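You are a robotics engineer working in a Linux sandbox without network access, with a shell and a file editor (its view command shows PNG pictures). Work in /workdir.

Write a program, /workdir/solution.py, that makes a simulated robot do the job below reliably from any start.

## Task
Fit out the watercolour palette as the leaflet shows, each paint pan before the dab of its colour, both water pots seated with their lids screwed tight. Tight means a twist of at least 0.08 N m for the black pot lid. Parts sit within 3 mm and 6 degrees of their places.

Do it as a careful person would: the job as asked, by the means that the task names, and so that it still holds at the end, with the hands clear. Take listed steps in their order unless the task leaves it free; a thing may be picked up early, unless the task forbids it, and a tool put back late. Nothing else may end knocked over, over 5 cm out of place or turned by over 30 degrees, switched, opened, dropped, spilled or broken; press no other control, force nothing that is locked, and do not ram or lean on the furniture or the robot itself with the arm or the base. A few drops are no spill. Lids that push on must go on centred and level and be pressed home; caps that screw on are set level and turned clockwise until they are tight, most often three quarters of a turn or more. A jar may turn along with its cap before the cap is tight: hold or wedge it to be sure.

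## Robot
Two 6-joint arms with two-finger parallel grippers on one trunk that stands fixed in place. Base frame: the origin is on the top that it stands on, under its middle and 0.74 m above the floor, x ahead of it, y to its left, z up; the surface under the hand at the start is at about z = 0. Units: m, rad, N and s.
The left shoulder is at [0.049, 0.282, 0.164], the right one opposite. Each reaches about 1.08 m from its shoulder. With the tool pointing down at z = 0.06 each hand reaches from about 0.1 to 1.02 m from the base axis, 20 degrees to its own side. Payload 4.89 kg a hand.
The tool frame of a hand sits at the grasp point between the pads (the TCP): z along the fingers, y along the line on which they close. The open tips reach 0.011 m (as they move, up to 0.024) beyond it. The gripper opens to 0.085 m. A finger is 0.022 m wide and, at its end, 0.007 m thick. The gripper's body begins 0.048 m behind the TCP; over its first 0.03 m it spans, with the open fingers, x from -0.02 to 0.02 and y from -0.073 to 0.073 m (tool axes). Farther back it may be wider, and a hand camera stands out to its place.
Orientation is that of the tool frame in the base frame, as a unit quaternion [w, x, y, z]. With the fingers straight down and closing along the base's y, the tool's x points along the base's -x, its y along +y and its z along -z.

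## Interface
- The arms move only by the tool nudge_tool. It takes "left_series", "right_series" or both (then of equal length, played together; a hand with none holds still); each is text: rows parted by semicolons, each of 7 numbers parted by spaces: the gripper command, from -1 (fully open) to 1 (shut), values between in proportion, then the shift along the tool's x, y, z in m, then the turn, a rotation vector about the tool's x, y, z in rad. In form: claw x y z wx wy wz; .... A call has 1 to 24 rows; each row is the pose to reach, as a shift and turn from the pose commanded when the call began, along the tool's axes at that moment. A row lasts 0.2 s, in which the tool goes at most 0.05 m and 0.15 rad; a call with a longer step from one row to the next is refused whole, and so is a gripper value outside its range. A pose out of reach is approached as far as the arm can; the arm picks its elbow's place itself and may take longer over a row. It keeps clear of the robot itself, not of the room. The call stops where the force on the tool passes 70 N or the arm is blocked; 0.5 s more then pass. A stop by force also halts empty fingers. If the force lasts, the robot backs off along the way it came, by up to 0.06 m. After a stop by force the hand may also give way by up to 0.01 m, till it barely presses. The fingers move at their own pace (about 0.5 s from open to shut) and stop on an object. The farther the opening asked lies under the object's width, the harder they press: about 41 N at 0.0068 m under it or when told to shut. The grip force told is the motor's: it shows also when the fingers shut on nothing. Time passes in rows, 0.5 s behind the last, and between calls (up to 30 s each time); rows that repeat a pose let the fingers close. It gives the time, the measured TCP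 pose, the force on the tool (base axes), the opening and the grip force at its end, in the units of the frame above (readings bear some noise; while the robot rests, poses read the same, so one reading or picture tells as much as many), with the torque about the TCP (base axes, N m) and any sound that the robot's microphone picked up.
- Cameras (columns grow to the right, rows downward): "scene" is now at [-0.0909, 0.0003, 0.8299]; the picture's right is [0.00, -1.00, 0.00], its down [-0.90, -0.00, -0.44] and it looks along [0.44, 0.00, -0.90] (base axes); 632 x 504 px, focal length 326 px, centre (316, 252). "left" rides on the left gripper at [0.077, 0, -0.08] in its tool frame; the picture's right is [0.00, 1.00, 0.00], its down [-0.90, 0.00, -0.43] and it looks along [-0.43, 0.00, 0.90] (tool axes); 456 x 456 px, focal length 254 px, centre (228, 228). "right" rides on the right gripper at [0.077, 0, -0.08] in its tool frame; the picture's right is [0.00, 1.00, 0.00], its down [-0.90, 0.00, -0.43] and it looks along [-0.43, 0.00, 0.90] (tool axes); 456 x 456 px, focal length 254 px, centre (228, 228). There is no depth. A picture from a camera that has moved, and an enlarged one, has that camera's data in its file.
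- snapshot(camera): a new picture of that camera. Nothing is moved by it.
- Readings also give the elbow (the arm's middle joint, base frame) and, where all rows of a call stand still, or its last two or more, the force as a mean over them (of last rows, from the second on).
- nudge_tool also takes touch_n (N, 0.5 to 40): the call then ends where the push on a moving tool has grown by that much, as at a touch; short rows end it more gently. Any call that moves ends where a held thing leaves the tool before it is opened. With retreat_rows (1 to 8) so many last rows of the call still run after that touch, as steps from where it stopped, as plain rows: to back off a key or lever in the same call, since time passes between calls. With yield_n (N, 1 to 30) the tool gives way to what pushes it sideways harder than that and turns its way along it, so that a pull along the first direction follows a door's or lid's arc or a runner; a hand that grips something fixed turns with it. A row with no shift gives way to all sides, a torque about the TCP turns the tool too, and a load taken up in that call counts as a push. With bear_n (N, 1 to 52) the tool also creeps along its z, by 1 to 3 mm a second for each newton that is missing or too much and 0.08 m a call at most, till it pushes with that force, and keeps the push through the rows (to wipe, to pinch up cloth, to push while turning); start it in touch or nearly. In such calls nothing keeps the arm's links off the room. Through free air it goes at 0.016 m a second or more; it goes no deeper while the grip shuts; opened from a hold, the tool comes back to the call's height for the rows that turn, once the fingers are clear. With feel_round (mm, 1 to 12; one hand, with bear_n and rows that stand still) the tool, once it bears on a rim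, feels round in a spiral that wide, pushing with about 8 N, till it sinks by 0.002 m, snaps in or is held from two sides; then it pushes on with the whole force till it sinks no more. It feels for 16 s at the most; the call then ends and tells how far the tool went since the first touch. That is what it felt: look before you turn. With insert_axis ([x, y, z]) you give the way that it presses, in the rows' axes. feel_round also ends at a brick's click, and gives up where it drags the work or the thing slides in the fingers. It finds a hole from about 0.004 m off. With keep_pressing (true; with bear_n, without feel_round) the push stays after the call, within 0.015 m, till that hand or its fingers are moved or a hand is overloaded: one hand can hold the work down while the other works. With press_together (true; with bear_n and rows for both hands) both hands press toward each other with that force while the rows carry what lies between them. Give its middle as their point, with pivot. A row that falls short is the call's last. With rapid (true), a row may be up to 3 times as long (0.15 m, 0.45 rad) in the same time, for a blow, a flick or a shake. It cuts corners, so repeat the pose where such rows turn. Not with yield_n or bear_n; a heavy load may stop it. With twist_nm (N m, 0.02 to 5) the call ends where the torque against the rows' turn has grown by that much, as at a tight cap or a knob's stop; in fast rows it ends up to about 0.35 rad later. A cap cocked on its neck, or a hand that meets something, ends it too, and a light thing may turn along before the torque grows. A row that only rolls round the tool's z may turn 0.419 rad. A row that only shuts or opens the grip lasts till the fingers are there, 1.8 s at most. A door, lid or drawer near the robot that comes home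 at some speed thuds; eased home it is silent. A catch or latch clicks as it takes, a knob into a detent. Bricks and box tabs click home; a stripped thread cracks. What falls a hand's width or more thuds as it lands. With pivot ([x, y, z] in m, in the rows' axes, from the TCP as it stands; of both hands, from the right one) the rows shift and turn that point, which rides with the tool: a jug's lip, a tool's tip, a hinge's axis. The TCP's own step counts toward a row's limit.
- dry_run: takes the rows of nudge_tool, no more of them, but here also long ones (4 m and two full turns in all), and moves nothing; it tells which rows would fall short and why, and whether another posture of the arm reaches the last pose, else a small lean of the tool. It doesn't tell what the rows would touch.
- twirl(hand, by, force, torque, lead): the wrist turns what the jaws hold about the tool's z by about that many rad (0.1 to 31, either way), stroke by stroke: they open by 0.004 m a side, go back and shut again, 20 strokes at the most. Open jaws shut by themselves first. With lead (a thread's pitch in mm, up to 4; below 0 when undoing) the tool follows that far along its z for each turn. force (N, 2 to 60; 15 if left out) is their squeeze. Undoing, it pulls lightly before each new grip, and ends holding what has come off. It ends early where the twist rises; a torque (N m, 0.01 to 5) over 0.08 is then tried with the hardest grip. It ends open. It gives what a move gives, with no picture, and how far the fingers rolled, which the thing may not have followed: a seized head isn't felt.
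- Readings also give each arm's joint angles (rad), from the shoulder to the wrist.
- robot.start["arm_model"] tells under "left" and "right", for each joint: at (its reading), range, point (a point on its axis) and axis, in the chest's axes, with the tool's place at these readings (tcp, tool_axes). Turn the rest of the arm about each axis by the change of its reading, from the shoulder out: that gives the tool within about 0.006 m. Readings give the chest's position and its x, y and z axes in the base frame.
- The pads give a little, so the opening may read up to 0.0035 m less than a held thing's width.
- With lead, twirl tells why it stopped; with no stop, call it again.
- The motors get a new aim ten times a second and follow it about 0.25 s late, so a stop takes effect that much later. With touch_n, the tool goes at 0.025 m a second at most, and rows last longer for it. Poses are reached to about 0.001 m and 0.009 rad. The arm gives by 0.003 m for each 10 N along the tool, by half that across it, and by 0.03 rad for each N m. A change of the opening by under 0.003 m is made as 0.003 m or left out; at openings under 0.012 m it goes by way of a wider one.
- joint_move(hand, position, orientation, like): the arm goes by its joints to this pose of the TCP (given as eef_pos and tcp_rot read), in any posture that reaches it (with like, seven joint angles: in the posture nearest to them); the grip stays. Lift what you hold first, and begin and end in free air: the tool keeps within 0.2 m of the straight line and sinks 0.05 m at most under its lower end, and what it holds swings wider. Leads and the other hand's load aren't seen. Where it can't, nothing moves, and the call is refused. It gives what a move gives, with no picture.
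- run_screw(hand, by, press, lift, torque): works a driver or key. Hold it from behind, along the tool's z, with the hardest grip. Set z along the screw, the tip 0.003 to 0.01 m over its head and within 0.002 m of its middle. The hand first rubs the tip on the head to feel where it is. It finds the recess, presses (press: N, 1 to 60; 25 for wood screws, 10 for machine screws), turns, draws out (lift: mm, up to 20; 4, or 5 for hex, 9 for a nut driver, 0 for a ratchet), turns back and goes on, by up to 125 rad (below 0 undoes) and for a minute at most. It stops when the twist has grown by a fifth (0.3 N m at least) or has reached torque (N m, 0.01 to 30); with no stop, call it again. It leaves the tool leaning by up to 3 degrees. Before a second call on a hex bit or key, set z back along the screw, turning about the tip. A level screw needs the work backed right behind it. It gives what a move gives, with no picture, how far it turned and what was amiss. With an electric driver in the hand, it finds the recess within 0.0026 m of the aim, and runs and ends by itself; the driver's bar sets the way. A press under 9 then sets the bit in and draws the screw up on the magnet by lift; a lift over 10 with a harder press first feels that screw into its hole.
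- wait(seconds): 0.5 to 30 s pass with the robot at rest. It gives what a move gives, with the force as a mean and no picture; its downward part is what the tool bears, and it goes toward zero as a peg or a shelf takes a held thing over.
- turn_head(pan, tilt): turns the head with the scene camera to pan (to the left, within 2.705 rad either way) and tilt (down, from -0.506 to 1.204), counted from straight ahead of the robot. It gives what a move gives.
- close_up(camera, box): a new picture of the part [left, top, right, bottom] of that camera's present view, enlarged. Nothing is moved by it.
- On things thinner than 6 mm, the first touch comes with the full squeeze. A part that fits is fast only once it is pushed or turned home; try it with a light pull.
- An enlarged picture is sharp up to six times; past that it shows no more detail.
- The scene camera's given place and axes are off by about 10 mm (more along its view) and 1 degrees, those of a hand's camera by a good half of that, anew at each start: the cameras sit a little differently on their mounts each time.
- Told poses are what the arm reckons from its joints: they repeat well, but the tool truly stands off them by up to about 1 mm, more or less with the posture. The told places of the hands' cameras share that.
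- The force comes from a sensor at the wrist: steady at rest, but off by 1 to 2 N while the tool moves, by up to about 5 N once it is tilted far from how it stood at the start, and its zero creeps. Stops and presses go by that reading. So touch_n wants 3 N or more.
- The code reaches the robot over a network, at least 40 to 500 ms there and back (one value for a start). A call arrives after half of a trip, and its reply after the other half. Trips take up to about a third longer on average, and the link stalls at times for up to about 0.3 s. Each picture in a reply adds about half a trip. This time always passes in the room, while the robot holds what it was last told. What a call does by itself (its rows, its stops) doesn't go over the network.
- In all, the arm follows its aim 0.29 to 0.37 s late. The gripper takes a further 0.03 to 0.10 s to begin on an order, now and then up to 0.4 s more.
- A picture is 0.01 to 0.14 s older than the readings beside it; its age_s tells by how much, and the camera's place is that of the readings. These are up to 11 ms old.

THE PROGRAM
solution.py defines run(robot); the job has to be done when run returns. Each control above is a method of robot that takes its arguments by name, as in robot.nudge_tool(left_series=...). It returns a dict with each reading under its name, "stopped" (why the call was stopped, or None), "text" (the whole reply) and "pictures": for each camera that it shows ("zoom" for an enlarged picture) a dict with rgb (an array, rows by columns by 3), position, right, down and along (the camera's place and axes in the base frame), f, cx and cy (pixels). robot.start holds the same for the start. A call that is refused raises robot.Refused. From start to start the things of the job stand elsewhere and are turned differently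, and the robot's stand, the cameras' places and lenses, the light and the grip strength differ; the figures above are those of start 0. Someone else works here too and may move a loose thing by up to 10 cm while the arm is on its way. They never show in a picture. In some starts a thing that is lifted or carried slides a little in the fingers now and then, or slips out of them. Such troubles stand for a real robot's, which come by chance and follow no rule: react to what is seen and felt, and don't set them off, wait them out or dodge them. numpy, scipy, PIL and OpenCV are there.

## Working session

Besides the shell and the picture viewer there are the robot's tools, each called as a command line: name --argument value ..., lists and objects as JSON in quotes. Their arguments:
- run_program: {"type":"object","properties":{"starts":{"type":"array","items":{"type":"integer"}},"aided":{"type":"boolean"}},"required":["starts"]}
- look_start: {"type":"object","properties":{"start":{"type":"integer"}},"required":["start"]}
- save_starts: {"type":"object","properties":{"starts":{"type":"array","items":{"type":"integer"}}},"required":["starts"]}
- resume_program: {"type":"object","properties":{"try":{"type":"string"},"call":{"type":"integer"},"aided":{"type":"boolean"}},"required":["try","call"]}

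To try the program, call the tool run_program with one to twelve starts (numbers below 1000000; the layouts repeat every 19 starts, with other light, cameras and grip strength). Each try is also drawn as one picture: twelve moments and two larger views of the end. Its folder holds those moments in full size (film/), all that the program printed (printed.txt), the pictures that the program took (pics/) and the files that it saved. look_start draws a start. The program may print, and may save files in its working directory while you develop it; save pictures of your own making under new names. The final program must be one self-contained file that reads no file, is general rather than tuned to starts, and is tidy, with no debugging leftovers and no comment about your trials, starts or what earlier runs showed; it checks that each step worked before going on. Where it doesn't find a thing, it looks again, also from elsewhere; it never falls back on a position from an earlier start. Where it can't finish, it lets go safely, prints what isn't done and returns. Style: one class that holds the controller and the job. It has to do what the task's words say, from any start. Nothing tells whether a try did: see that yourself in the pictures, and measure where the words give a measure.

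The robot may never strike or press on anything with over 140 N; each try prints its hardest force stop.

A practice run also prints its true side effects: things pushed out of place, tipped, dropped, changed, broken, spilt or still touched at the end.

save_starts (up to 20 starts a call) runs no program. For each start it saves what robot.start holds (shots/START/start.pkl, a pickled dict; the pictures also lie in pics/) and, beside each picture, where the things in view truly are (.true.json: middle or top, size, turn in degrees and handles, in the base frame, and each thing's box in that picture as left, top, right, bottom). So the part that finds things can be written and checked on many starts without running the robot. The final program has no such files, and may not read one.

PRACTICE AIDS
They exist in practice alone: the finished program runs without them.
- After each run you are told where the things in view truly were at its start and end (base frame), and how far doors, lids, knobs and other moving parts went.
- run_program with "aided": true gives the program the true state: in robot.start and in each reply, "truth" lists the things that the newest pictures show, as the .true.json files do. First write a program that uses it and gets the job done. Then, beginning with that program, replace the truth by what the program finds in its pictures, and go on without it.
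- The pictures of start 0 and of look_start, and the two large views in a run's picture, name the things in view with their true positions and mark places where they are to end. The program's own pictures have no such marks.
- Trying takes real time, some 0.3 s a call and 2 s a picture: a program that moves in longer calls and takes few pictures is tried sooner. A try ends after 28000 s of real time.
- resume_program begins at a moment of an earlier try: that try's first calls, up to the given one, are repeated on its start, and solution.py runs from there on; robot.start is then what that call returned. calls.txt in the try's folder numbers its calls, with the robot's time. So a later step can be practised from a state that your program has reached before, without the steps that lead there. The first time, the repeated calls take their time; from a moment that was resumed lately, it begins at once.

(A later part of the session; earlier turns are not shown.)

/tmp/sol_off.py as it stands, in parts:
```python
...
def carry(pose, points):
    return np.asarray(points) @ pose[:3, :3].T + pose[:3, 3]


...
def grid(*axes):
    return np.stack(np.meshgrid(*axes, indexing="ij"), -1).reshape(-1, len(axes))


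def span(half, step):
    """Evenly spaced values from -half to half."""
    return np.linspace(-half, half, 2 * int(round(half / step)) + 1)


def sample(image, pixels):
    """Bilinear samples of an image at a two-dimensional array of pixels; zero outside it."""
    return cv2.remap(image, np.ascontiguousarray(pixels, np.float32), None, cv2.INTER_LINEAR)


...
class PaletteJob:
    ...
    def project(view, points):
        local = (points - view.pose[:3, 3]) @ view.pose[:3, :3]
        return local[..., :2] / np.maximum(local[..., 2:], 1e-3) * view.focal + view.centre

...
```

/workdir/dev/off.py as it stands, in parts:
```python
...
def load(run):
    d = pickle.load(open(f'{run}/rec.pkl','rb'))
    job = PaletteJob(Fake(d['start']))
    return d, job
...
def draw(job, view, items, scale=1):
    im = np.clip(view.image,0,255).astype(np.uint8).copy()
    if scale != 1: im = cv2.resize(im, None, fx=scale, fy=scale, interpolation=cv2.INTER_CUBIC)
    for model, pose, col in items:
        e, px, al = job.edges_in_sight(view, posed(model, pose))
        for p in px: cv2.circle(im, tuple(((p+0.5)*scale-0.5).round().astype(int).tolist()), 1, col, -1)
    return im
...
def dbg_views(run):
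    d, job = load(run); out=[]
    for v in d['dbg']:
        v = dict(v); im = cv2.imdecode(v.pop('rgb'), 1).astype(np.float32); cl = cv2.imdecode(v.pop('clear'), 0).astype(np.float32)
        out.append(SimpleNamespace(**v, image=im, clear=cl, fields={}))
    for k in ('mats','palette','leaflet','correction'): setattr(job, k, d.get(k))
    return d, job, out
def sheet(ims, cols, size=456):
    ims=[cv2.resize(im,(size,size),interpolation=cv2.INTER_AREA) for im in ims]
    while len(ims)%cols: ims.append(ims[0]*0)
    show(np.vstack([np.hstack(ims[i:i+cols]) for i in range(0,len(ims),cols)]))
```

View /tmp/v.png

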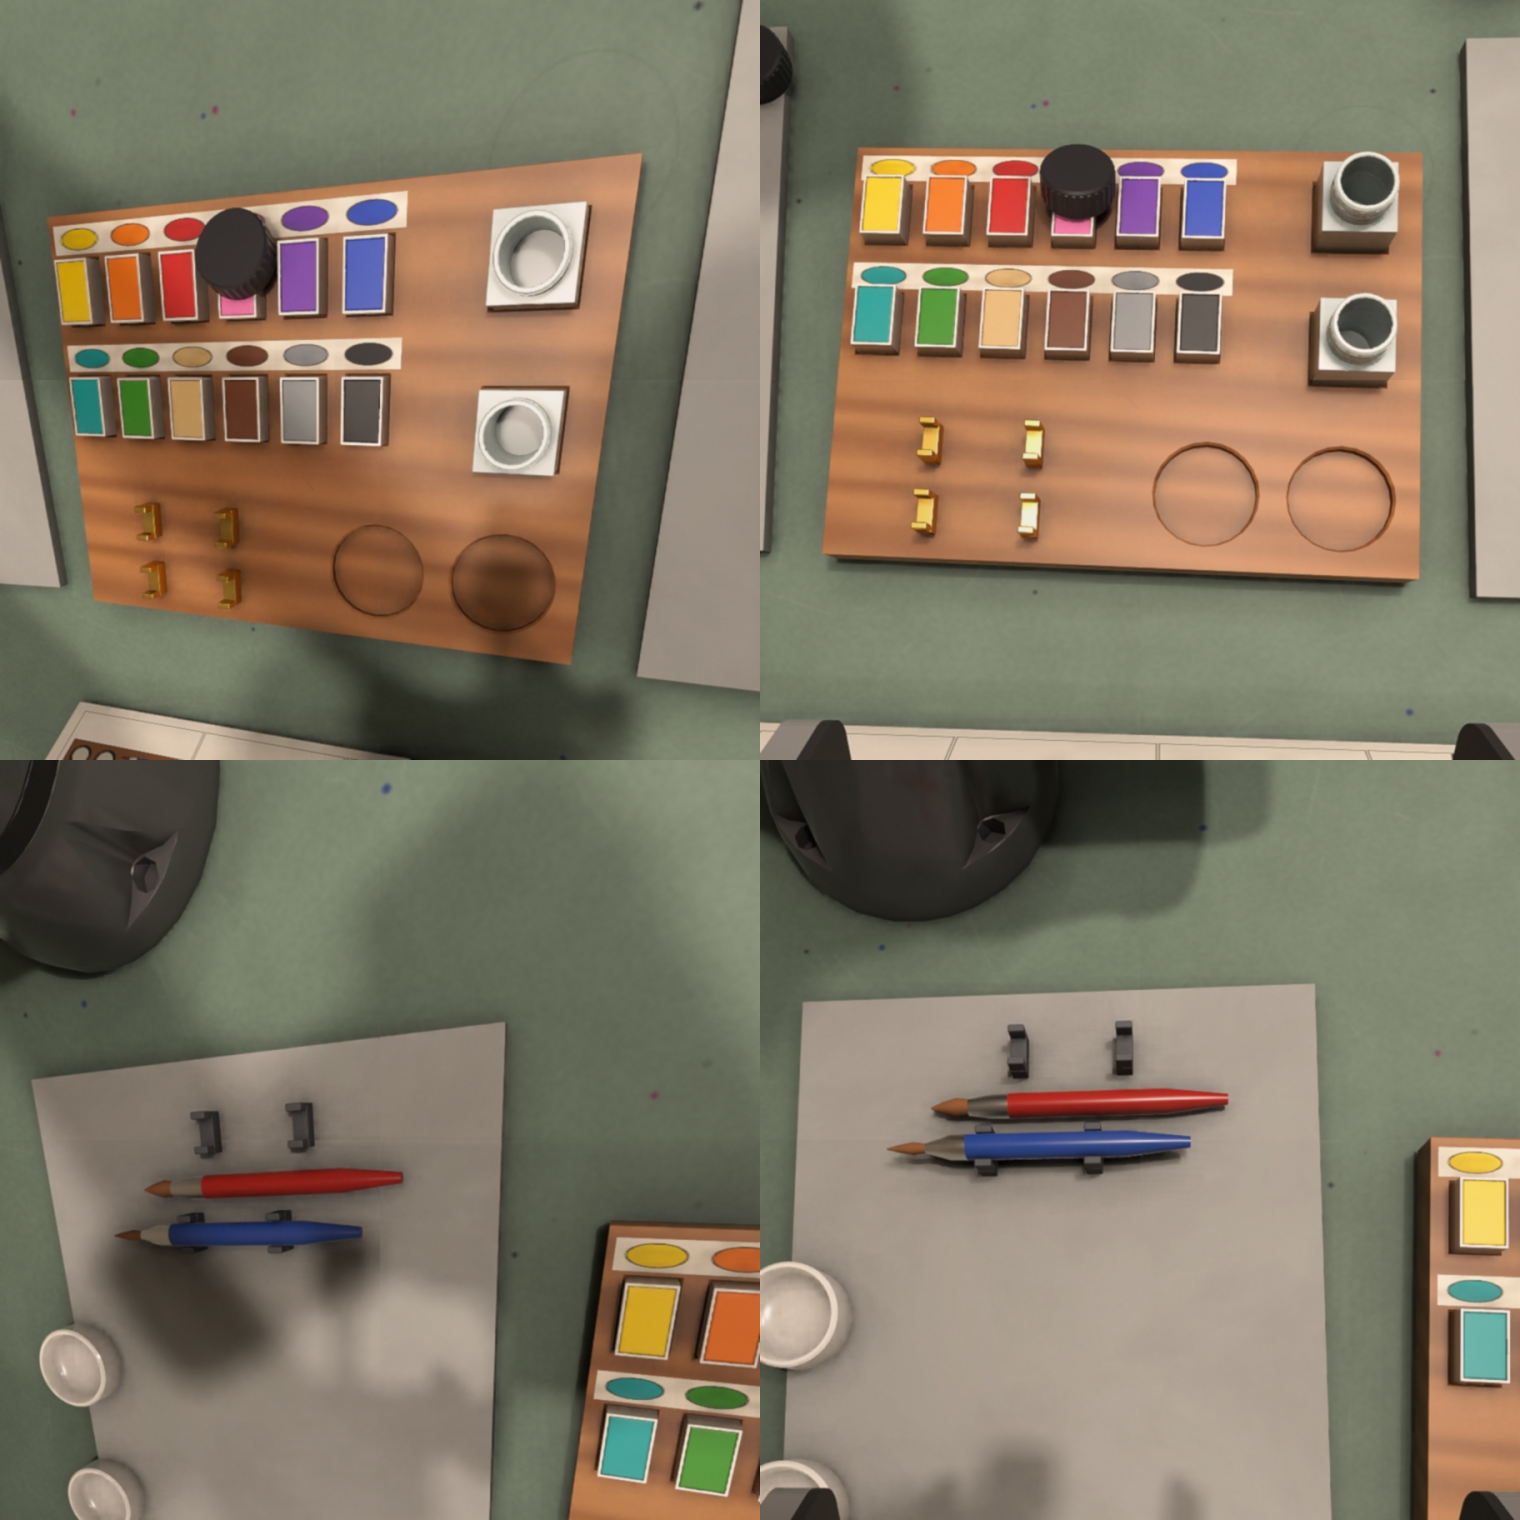

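```bash
cd /workdir; export OMP_NUM_THREADS=1 OPENBLAS_NUM_THREADS=1; sed -n 158,200p runs/031_start168/log.txt | cut -c1-250; echo; sed -n 214,235p runs/031_start163/log.txt | cut -c1-250;  sed -n 268,290p runs/031_start163/log.txt | cut -c1-250; python - <<'E'
exec(open('/workdir/dev/off.py').read())
d, job, vs = dbg_views('runs/031_start168')
sel=[v for v in vs if 644<v.call and v.tag=='stock'][:3]
d, job, vs = dbg_views('runs/031_start163')
sel+=[v for v in vs if 867<v.call and v.tag=='stock'][:3]
sel+=[v for v in vs if 1207<v.call and v.tag=='stock'][:3]
print([v.call for v in sel])
ims=[draw(job, v, [(job.models[k][::4], p, (0,255,0)) for k,p in v.items if k=='brush']) for v in sel]
sheet(ims,3,600)
E
```

```text
  947 #600   screw [(68.1, [-0.6, -0.2, 3.1], 0.05), (66.1, [-0.9, -1.1, 2.6], 0.04), (65.1, [1.5, -1.6, 2.4], 0.04), (64.4, [-1.5, -0.7, 1.3], -0.05)]
  947 #600 PLAN red brush try 1 brush@[ 198 -221   23] tilt 0 right cost 0.12 w 0.012 lean 14/14 
  953 #605   again ag 0.97 d[ 0.1   0.69 -0.25] r[-0.9  0.1  0.4]
  961 #610 INJECT brush at [ 216.24 -201.21   88.44] row 2
  965 #612   go FAILED right [0.25 0.15 0.08] [-0.25 -0.   -0.97]
  965 #612   holds FAILED 0.012 0.0 at [ 225.  -118.4   87.8]
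  985 #635   palette ag [0.91 0.91] n 568 d[-0.7  -0.17  0.  ] r[0. 0. 0.]
  985 #635 STOCK [ 0.22 -0.12  0.01] r0.19 views 3 cpu 36 gone [] new 1 ['brush@[ 185 -220   24] tilt 12 ag 0.95 ev 0.38'] missing {}
  985 #635 PLAN red brush try 2 brush@[ 185 -220   24] tilt 12 right cost 0.75 w 0.012 lean 16/24 
 1023 #639   again ag 0.93 d[-0.33  0.32 -0.23] r[-0.4 -0.1  0.2]
 1030 #644 INJECT brush at [ 200.41 -216.22   99.66] row 1
 1034 #646   go FAILED right [0.25 0.15 0.08] [-0.23  0.34 -0.91]
 1034 #646   holds FAILED 0.012 0.0 at [ 210.3 -147.9   99.9]
 1035 #647   go FAILED right [ 0.17 -0.07  0.31] [ 0.16 -0.24 -0.96]
 1053 #668   palette ag [0.94 0.94] n 393 d[ 0.33 -0.16  0.  ] r[ 0.   0.  -0.1]
 1053 #668 STOCK [ 0.2  -0.15  0.01] r0.19 views 3 cpu 82 gone [] new 1 ['brush@[ 194 -207   28] tilt 6 ag 0.67 ev 0.16'] missing {'brush': np.int64(1)}
 1102 #690   palette ag [] n 0 d[0. 0. 0.] r[0. 0. 0.]
 1102 #690 STOCK [ 0.19 -0.21  0.01] r0.06 views 3 cpu 24 gone ['brush@[ 194 -207   28] tilt 6'] new 0 [] missing {'brush': np.int64(1)}
 1102 #690   go FAILED right [ 0.13 -0.15  0.33] [ 0.24  0.03 -0.97]
 1146 #712   palette ag [0.95 0.95] n 446 d[-0.28  0.16  0.  ] r[0. 0. 0.]
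 1146 #712 STOCK [ 0.2  -0.15  0.01] r0.20 views 3 cpu 88 gone [] new 0 [] missing {'brush': np.int64(1)}
 1200 #736 confirm pan@[312 182  22] tilt 0 paint pan 8 ag 0.60 n 113 d[0. 0. 0.] r[0. 0. 0.]
 1200 #736 STOCK [0.35 0.39 0.01] r0.22 views 3 cpu 92 gone [] new 0 [] missing {'brush': np.int64(1)}
 1200 #736   go FAILED right [ 0.26 -0.17  0.34] [ 0.16 -0.24 -0.96]
 1250 #759 STOCK [ 0.31 -0.25  0.01] r0.22 views 3 cpu 94 gone [] new 1 ['brush@[ 200 -214   27] tilt 7 ag 0.64 ev 0.14'] missing {'brush': np.int64(1)}
 1303 #783   palette ag [0.95 0.95] n 1602 d[-1.08 -0.24  0.  ] r[0. 0. 0.]
 1303 #783 STOCK [0.3  0.09 0.01] r0.20 views 3 cpu 107 gone [] new 0 [] missing {'brush': np.int64(1)}
 1352 #805   palette ag [] n 0 d[0. 0. 0.] r[0. 0. 0.]
 1352 #805 STOCK [0.22 0.5  0.01] r0.20 views 3 cpu 77 gone [] new 0 [] missing {'brush': np.int64(1)}
 1401 #826   palette ag [0.96 0.96] n 1207 d[0.13 0.21 0.  ] r[0. 0. 0.]
 1401 #826 STOCK [0.22 0.2  0.01] r0.20 views 3 cpu 100 gone [] new 1 ['brush@[399 177  18] tilt 0 ag 0.75 ev 0.12'] missing {'brush': np.int64(1)}
 1401 #826   go FAILED right [ 0.18 -0.12  0.32] [ 0.16 -0.24 -0.96]
 1453 #850   palette ag [0.94 0.94] n 250 d[ 1.15 -0.39  0.  ] r[ 0.   0.  -0.1]
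 1453 #850 STOCK [ 0.22 -0.2   0.01] r0.20 views 3 cpu 81 gone ['brush@[ 200 -214   27] tilt 7'] new 1 ['brush@[ 197 -212   28] tilt 6 ag 0.66 ev 0.15'] missing {'brush': np.int64(1)}
 1490 #857   go FAILED right [ 0.4  -0.49  0.28] [-0.52 -0.04 -0.85]
 1490 #857   go FAILED right [ 0.3  -0.59  0.3 ] [-0.21  0.28 -0.94]
 1496 #864   go FAILED right [ 0.38 -0.58  0.29] [-0.47  0.26 -0.84]
 1503 #872   palette ag [] n 0 d[0. 0. 0.] r[0. 0. 0.]
 1503 #872 STOCK [ 0.22 -0.5   0.01] r0.20 views 3 cpu 65 gone [] new 0 [] missing {'brush': np.int64(1)}
 1542 #881   go FAILED left [0.66 0.49 0.28] [-0.52  0.04 -0.85]
 1548 #888   go FAILED left [0.64 0.39 0.29] [-0.46  0.33 -0.82]
 1548 #888   go FAILED left [0.64 0.58 0.29] [-0.47 -0.26 -0.84]
 1554 #895   palette ag [] n 0 d[0. 0. 0.] r[0. 0. 0.]

 1342 #858 PLAN red brush try 1 brush@[ 243 -321   23] tilt 0 right cost 0.13 w 0.012 lean 14/14 
 1348 #862   again ag 0.97 d[ 0.06  0.51 -0.15] r[-0.5 -0.   0.1]
 1356 #867 INJECT brush at [ 228.44 -118.26   88.44] row 6
 1360 #869   go FAILED right [0.21 0.04 0.08] [-0.25 -0.01 -0.97]
 1360 #869   holds FAILED 0.012 0.0 at [214.4 -28.4  88.8]
 1379 #891   palette ag [0.92 0.92] n 1568 d[-0.06 -0.09  0.  ] r[ 0.  0. -0.]
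 1379 #891 STOCK [ 0.21 -0.03  0.01] r0.19 views 3 cpu 107 gone [] new 1 ['brush@[ 163 -185   24] tilt 14 ag 0.67 ev 0.13'] missing {'brush': np.int64(1)}
 1426 #912   palette ag [] n 122 d[0. 0. 0.] r[0. 0. 0.]
 1426 #912 STOCK [ 0.16 -0.18  0.01] r0.06 views 3 cpu 33 gone ['brush@[ 163 -185   24] tilt 14'] new 1 ['brush@[ 165 -193   22] tilt 6 ag 0.74 ev 0.21'] missing {'brush': np.int64(1)}
 1475 #933   palette ag [0.94 0.94] n 1461 d[-0.1 -0.2  0. ] r[ 0.  0. -0.]
 1475 #933 STOCK [ 0.21 -0.03  0.01] r0.20 views 3 cpu 117 gone ['brush@[ 165 -193   22] tilt 6'] new 1 ['brush@[351  51  19] tilt 1 ag 0.69 ev 0.13'] missing {'brush': np.int64(1)}
 1526 #957 STOCK [0.35 0.3  0.01] r0.22 views 3 cpu 88 gone [] new 0 [] missing {'brush': np.int64(1)}
 1577 #981 STOCK [ 0.36 -0.33  0.01] r0.22 views 3 cpu 96 gone [] new 0 [] missing {'brush': np.int64(1)}
 1626 #1003   palette ag [0.89 0.89] n 1162 d[0.03 0.27 0.  ] r[ 0.  0. -0.]
 1626 #1003 STOCK [ 0.26 -0.03  0.01] r0.20 views 3 cpu 99 gone ['brush@[351  51  19] tilt 1'] new 1 ['brush@[351  67  19] tilt 2 ag 0.75 ev 0.15'] missing {'brush': np.int64(1)}
 1676 #1026   palette ag [] n 0 d[0. 0. 0.] r[0. 0. 0.]
 1676 #1026 STOCK [0.22 0.5  0.01] r0.20 views 3 cpu 66 gone [] new 0 [] missing {'brush': np.int64(1)}
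 1725 #1047   palette ag [0.72 0.72] n 534 d[-0.84  0.15  0.  ] r[ 0.  0. -0.]
 1725 #1047 STOCK [0.22 0.2  0.01] r0.20 views 3 cpu 81 gone ['brush@[351  67  19] tilt 2'] new 1 ['brush@[349  50  24] tilt 0 ag 0.70 ev 0.15'] missing {'brush': np.int64(1)}
 1776 #1070   palette ag [0.91 0.91] n 814 d[ 0.83 -0.26  0.  ] r[0. 0. 0.]
 1776 #1070 STOCK [ 0.22 -0.2   0.01] r0.20 views 3 cpu 89 gone [] new 1 ['brush@[ 165 -196   23] tilt 4 ag 0.65 ev 0.15'] missing {'brush': np.int64(1)}
 1817 #1084   go FAILED right [ 0.3  -0.59  0.3 ] [-0.21  0.28 -0.94]
 2071 #1198 PLAN red brush try 4 brush@[ 391 -289   15] tilt 0 right cost 0.23 w 0.012 lean 0/0 
 2076 #1202   again ag 0.97 d[ 0.42 -0.24 -0.25] r[ 0.2  0.3 -0.4]
 2083 #1207 INJECT brush at [ 349.44 -217.52   90.16] row 5
 2088 #1209   go FAILED right [0.2  0.04 0.08] [ 0.  0. -1.]
 2088 #1209   holds FAILED 0.012 0.0 at [ 325.1 -176.6   90.2]
 2105 #1231   palette ag [0.96 0.96] n 859 d[ 0.08 -0.05  0.  ] r[ 0.  0. -0.]
 2105 #1231 STOCK [ 0.32 -0.18  0.01] r0.19 views 3 cpu 87 gone ['brush@[ 294 -335   22] tilt 0'] new 2 ['brush@[ 363 -237   16] tilt 0 ag 0.94 ev 0.38', 'brush@[ 296 -335   26] tilt 6 ag 0.69 ev 0.14'] missing {'brush': np.int64(1)}
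 2152 #1252   palette ag [] n 0 d[0. 0. 0.] r[0. 0. 0.]
 2152 #1252 STOCK [ 0.3  -0.34  0.01] r0.06 views 3 cpu 8 gone ['brush@[ 296 -335   26] tilt 6'] new 1 ['brush@[ 295 -334   23] tilt 0 ag 0.96 ev 0.34'] missing {}
 2152 #1252 PLAN red brush try 5 brush@[ 363 -237   16] tilt 0 right cost 0.18 w 0.012 lean 10/10 
 2164 #1256   again ag 0.96 d[-0.29 -0.09 -0.35] r[ 0.2  1.  -0.2]
 2178 #1264   held ag [0.7  0.64 0.7  0.8  0.71 0.74] d[0.   0.21 1.05] r[-0.  -0.1  0.2]
 2178 #1265   palette ag [0.84 0.84] n 151 d[0.07 0.06 0.  ] r[0. 0. 0.]
 2185 #1268   press d[-0.44  0.32  0.39] r[-0.4 -0.1 -0.1] F [-1.   0.4  0.6] calls 3
 2189 #1272   again ag 0.97 d[ 1.01  0.07 -0.25] r[-0.7 -0.   0.3]
 2189 #1273   palette ag [0.85 0.85] n 214 d[0.05 0.01 0.  ] r[ 0.  0. -0.]
 2189 #1273 PLAN blue brush try 1 brush@[ 295 -334   23] tilt 0 right cost 0.04 w 0.012 lean 0/0 
 2195 #1277   again ag 0.98 d[-0.23  0.05 -0.22] r[-0.7 -0.   0.1]
 2208 #1285   held ag [0.65 0.6  0.56 0.71 0.61 0.73] d[-0.01  0.18 -1.79] r[ 0.   0.8 -0. ]
 2208 #1286   palette ag [0.8 0.8] n 89 d[-0.04  0.4   0.  ] r[ 0.  0. -0.]
 2214 #1289   press d[-0.51 -0.05  1.7 ] r[ 0.  -0.2  0.1] F [ 0.5 -1.1  1.1] calls 3
 2219 #1293   again ag 0.97 d[ 0.82  1.05 -0.08] r[-0.4 -0.   0.1]
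 2219 #1294   palette ag [0.87 0.87] n 105 d[-0.22 -0.17  0.  ] r[ 0.  0. -0.]bash: 11147 Killed                     python - <<'E'
exec(open('/workdir/dev/off.py').read())
d, job, vs = dbg_views('runs/031_start168')
sel=[v for v in vs if 644<v.call and v.tag=='stock'][:3]
d, job, vs = dbg_views('runs/031_start163')
sel+=[v for v in vs if 867<v.call and v.tag=='stock'][:3]
sel+=[v for v in vs if 1207<v.call and v.tag=='stock'][:3]
print([v.call for v in sel])
ims=[draw(job, v, [(job.models[k][::4], p, (0,255,0)) for k,p in v.items if k=='brush']) for v in sel]
sheet(ims,3,600)
E
```

View /tmp/v.png

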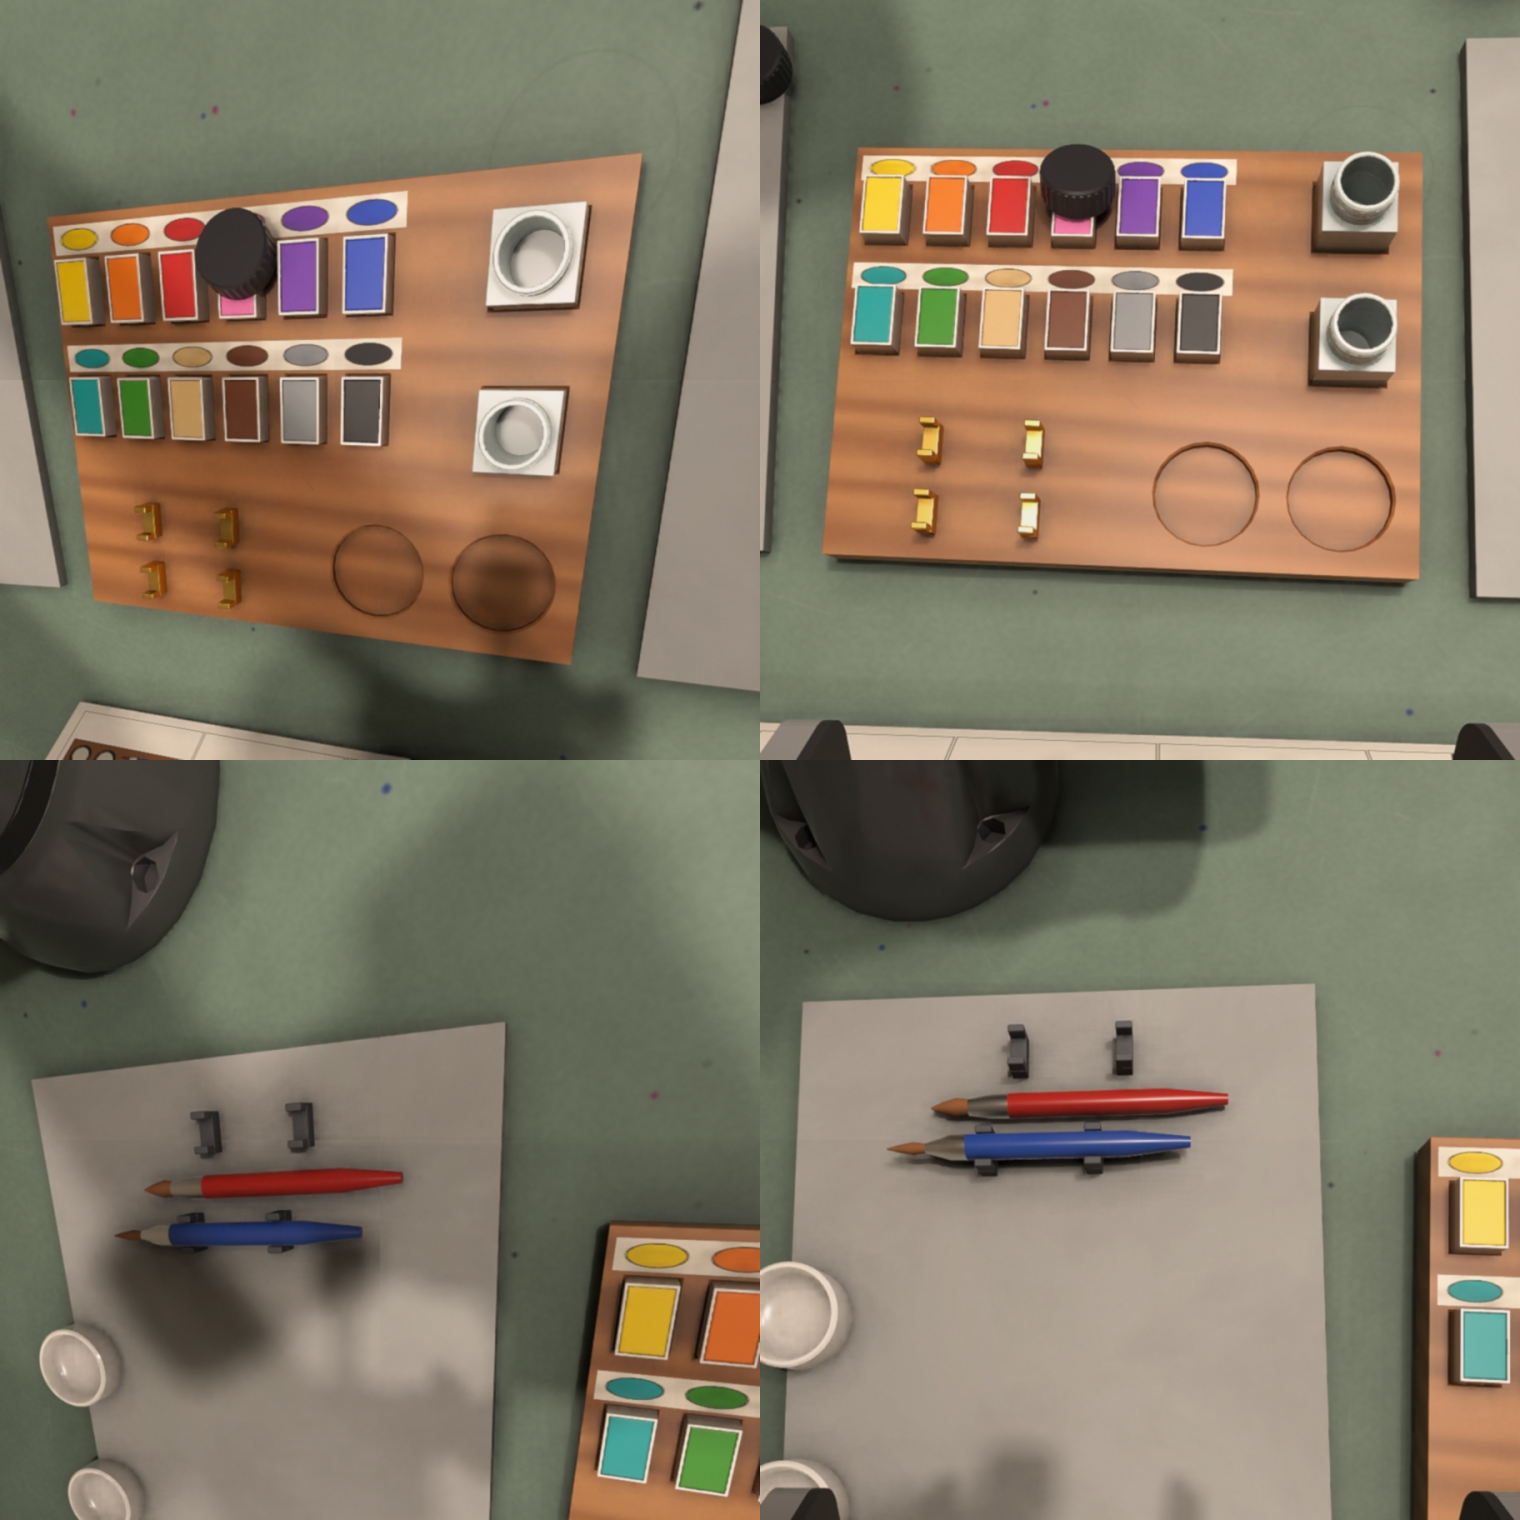

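```bash
cd /workdir; export OMP_NUM_THREADS=1 OPENBLAS_NUM_THREADS=1; free -g | head -2; nproc; cat >> dev/off.py <<'E'
def some_views(run, lo, hi, tag='stock', n=3):
    d, job = load(run); out=[]
    for v in d['dbg']:
        if lo < v['call'] <= hi and v['tag']==tag and len(out)<n:
            v = dict(v); im = cv2.imdecode(v.pop('rgb'), 1).astype(np.float32); cl = cv2.imdecode(v.pop('clear'), 0).astype(np.float32)
            out.append(SimpleNamespace(**v, image=im, clear=cl, fields={}))
    for k in ('mats','palette','leaflet','correction','cradles'): setattr(job, k, d.get(k))
    return job, out
E
python - <<'E'
exec(open('/workdir/dev/off.py').read())
sel=[]
for run,lo in (('168',644),('163',867),('163',1207)):
    job, vs = some_views('runs/031_start'+run, lo, 1e9); sel+=vs
print([v.call for v in sel])
ims=[draw(job, v, [(job.models[k][::4], p, (0,255,0)) for k,p in v.items if k=='brush']) for v in sel]
sheet(ims,3,600)
E
```

```text
               total        used        free      shared  buff/cache   available
Mem:               3           0           3           0           0           3
1
[654, 661, 668, 877, 884, 891, 1217, 1224, 1231]
```

View /tmp/v.png

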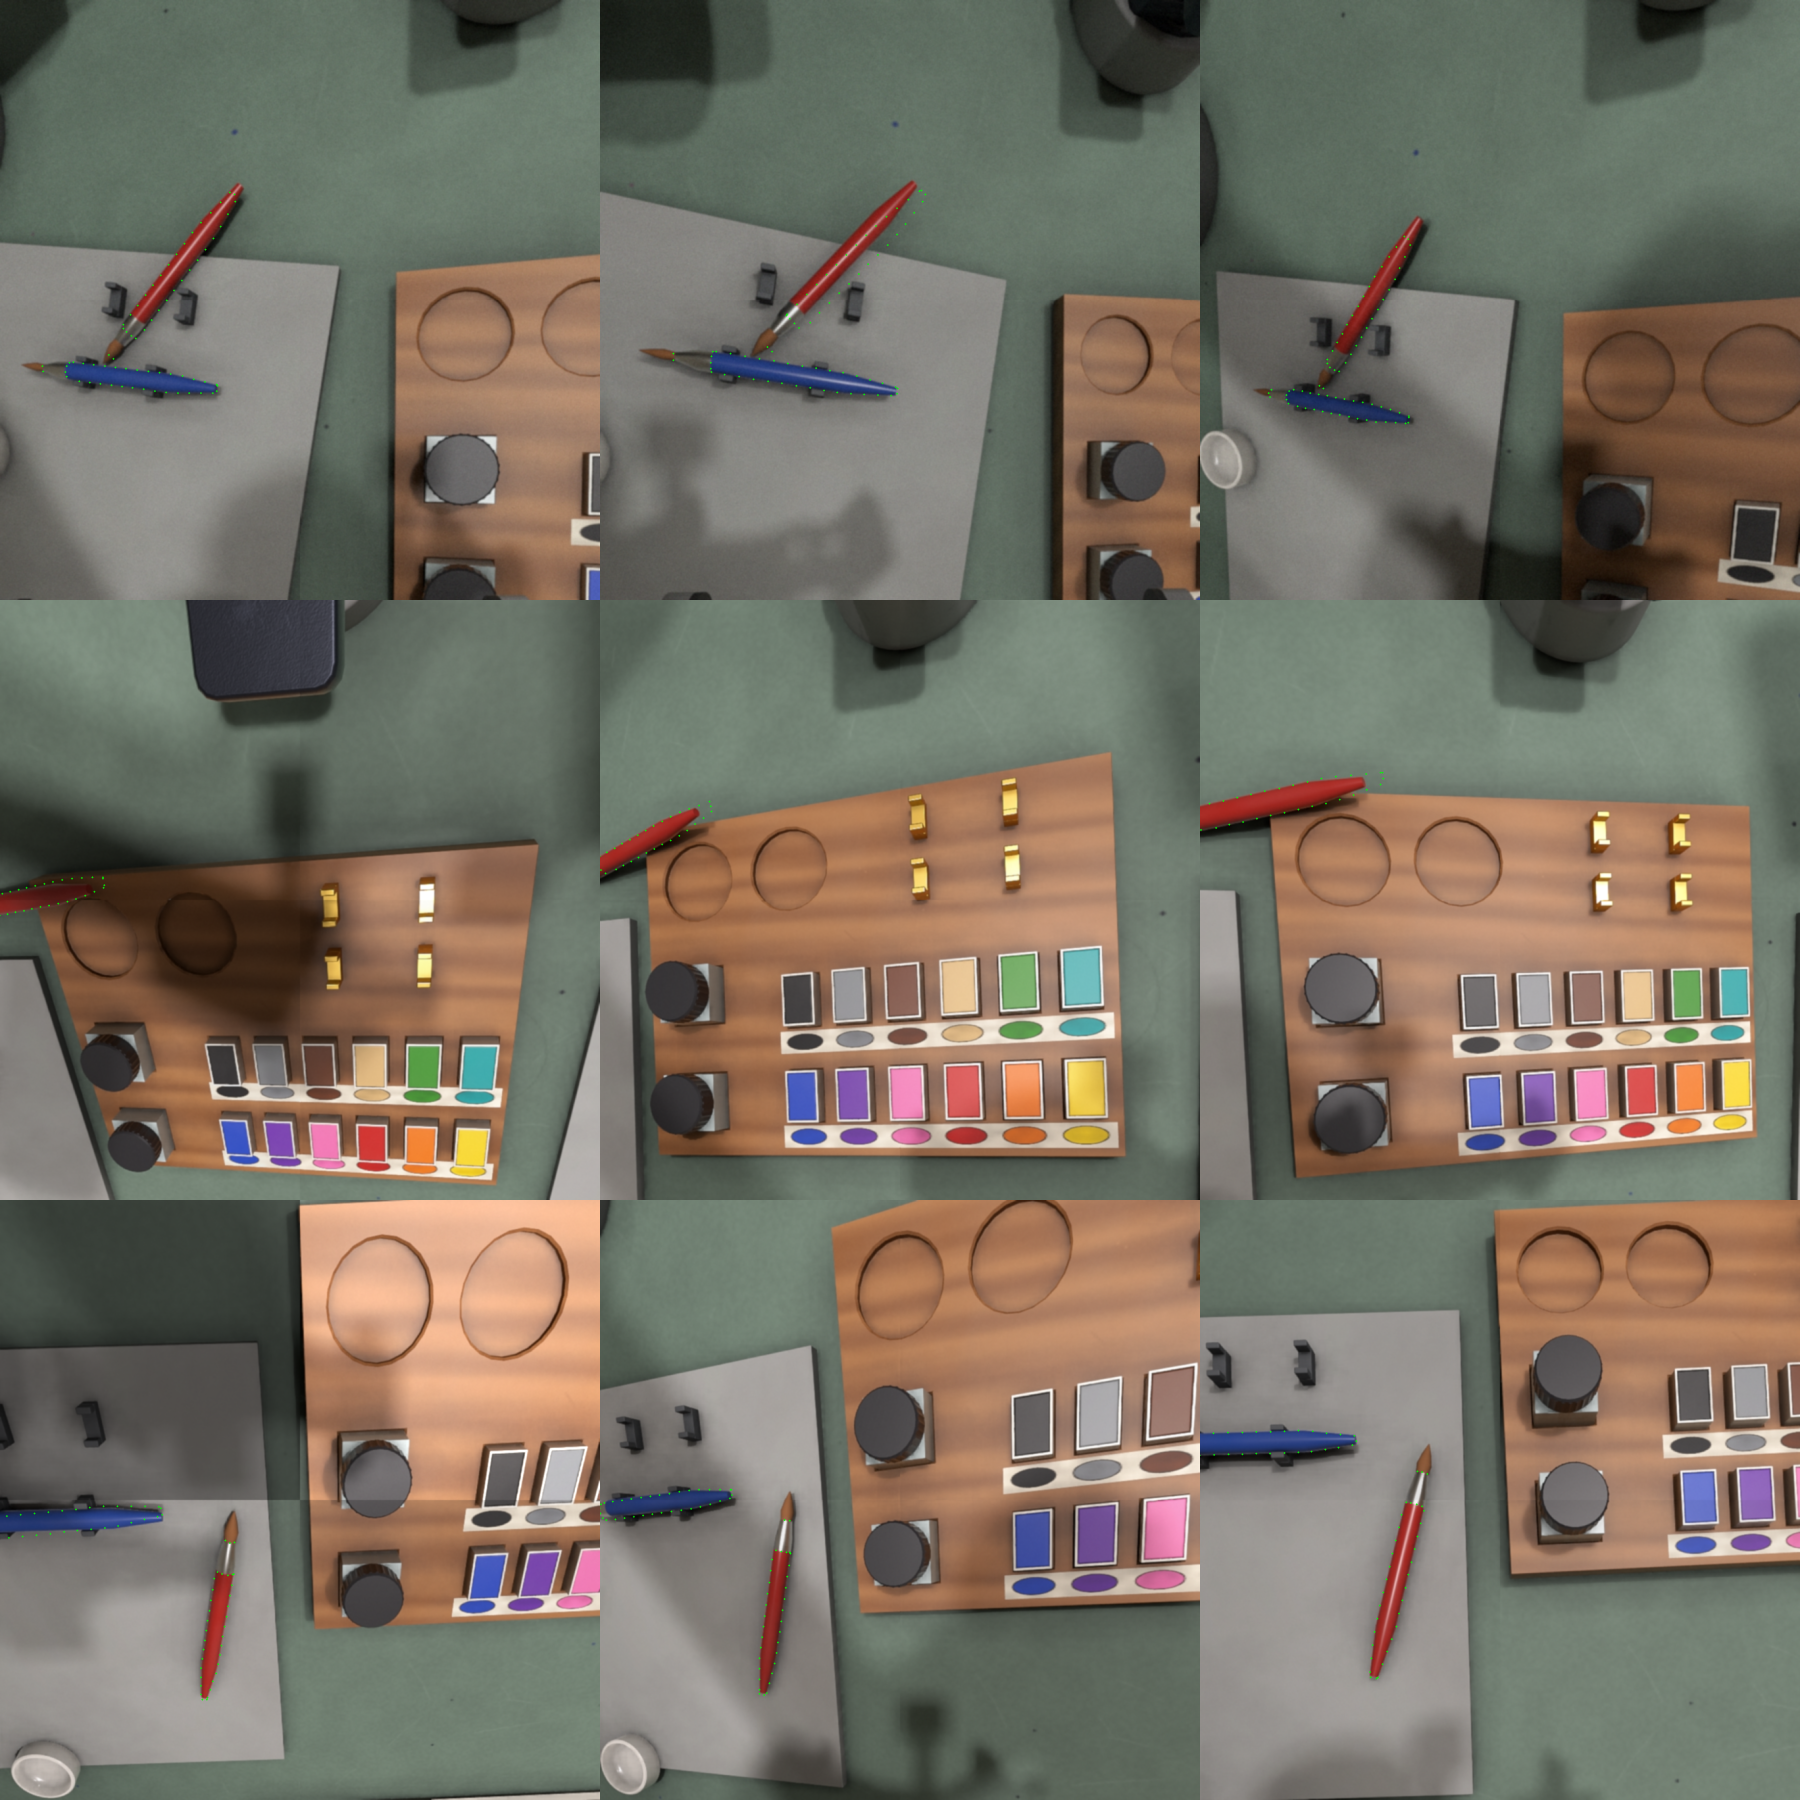

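```bash
cd /workdir; export OMP_NUM_THREADS=1 OPENBLAS_NUM_THREADS=1; ls -la runs/*/rec.pkl | awk '{print $5/1e6, $9}' | awk -F'[/_]' '{c[$2]++; s[$2]+=$1} END{for(k in c) print k, c[k], s[k]/c[k]}' | sort; df -h . | tail -1
mkdir -p /tmp/br; cat > dev/n1.py <<'E'
exec(open('/workdir/dev/off.py').read())
# cache: first stock views (right mat) + cal views of every run
for run in sorted(glob.glob('/workdir/runs/02[5-9]_*')+glob.glob('/workdir/runs/03[01]_*')):
    if not os.path.exists(run+'/rec.pkl'): continue
    d = pickle.load(open(run+'/rec.pkl','rb'))
    st=[v for v in d['dbg'] if v['tag']=='stock'][:3]; cal=[v for v in d['dbg'] if v['tag']=='cal']
    keep={k:d.get(k) for k in ('mats','palette','leaflet','correction','start')}
    keep['start']={k:v for k,v in keep['start'].items()}
    keep['dbg']=st+cal[-2:]; keep['log']=[]
    os.makedirs('/tmp/br/'+os.path.basename(run),exist_ok=True)
    pickle.dump(keep,open('/tmp/br/'+os.path.basename(run)+'/rec.pkl','wb'))
E
time python dev/n1.py; ls /tmp/br | wc -l
```

```text
008 2 7.22174
009 8 7.25005
010 10 7.07373
011 2 7.96675
014 6 49.8935
016 4 37.5644
017 6 46.3008
018 9 42.5418
019 10 44.2535
021 1 45.4511
022 1 18.8304
023 1 22.4665
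024 1 16.5538
025 10 42.3462
026 10 46.5952
027 10 42.9054
028 12 41.6009
030 12 42.1976
031 8 83.9844
/dev/vda        252G   13G   69G  16% /
62
real	0m7.644s
user	0m4.452s
sys	0m1.934s
```

```bash
cd /workdir; export OMP_NUM_THREADS=1 OPENBLAS_NUM_THREADS=1; cat > dev/n2.py <<'E'
exec(open('/workdir/dev/off.py').read())
R={'red':[], 'blue':[], 'wood':[], 'table':[], 'mat':[]}
for run in sorted(glob.glob('/tmp/br/*')):
    job, vs = some_views(run,0,1e9)
    for v in vs:
        for k,p in v.items:
            if k!='brush': continue
            pts=carry(p, grid(np.arange(-0.05,0.03,0.001),[0],[0]))
            px=job.project(v,pts)[None]
            if (sample(v.clear,px)<0.99).any(): continue
            c=sample(cv2.GaussianBlur(v.image,(0,0),2.0),px)[0]+2; s=c/c.sum(1,keepdims=True)
            col='red' if np.median(s[:,0])>np.median(s[:,2]) else 'blue'
            R[col].append(np.median(s,0))
        px=job.project(v,carry(job.mats['right'],grid(span(.14,.01),span(.12,.01),[0])))[None]; c=sample(v.image,px)[0]+2; R['mat'].append(np.median(c/c.sum(1,keepdims=True),0))
    job, vs = some_views(run,0,1e9,'cal')
    for v in vs:
        px=job.project(v,carry(job.palette,grid(span(.14,.004),np.arange(-0.105,-0.02,0.004),[0])))[None]; ok=sample(v.clear,px)[0]>0.99
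        c=sample(cv2.GaussianBlur(v.image,(0,0),1),px)[0][ok]+2; s=c/c.sum(1,keepdims=True)
        if len(s): R['wood'].append(np.r_[np.percentile(s[:,0],99),np.percentile(s[:,1],1),np.percentile(s[:,2],1), np.percentile(s[:,0]-s[:,1],99)])
for k,v in R.items():
    if v: print(k,len(v)); print(np.percentile(v,[0,5,50,95,100],axis=0))
r=np.array(R['red']); print('r-g',np.percentile(r[:,0]-r[:,1],[0,1,5,50]))
b=np.array(R['blue']); print('b-g',np.percentile(b[:,2]-b[:,1],[0,1,5,50]))
E
time python dev/n2.py
```

```text
red 186
[[0.4438 0.1702 0.1308]
 [0.5299 0.1823 0.1506]
 [0.6163 0.2035 0.1803]
 [0.6658 0.2435 0.2289]
 [0.6989 0.2919 0.2649]]
blue 186
[[0.1677 0.2614 0.4045]
 [0.1881 0.2755 0.4232]
 [0.214  0.2847 0.5015]
 [0.2759 0.3038 0.5359]
 [0.2892 0.3081 0.5658]]
wood 124
[[0.4579 0.2943 0.0565 0.1323]
 [0.4698 0.3056 0.114  0.1467]
 [0.4999 0.3132 0.174  0.1827]
 [0.5595 0.3199 0.2033 0.2457]
 [0.626  0.3216 0.2152 0.315 ]]
mat 186
[[0.3165 0.3256 0.2856]
 [0.3276 0.3329 0.2993]
 [0.3501 0.3363 0.3138]
 [0.365  0.3401 0.3356]
 [0.3848 0.3424 0.3462]]
r-g [0.152  0.2648 0.2871 0.4136]
b-g [0.0983 0.1086 0.1184 0.2174]
real	1m30.273s
user	1m29.831s
sys	0m0.380s
```

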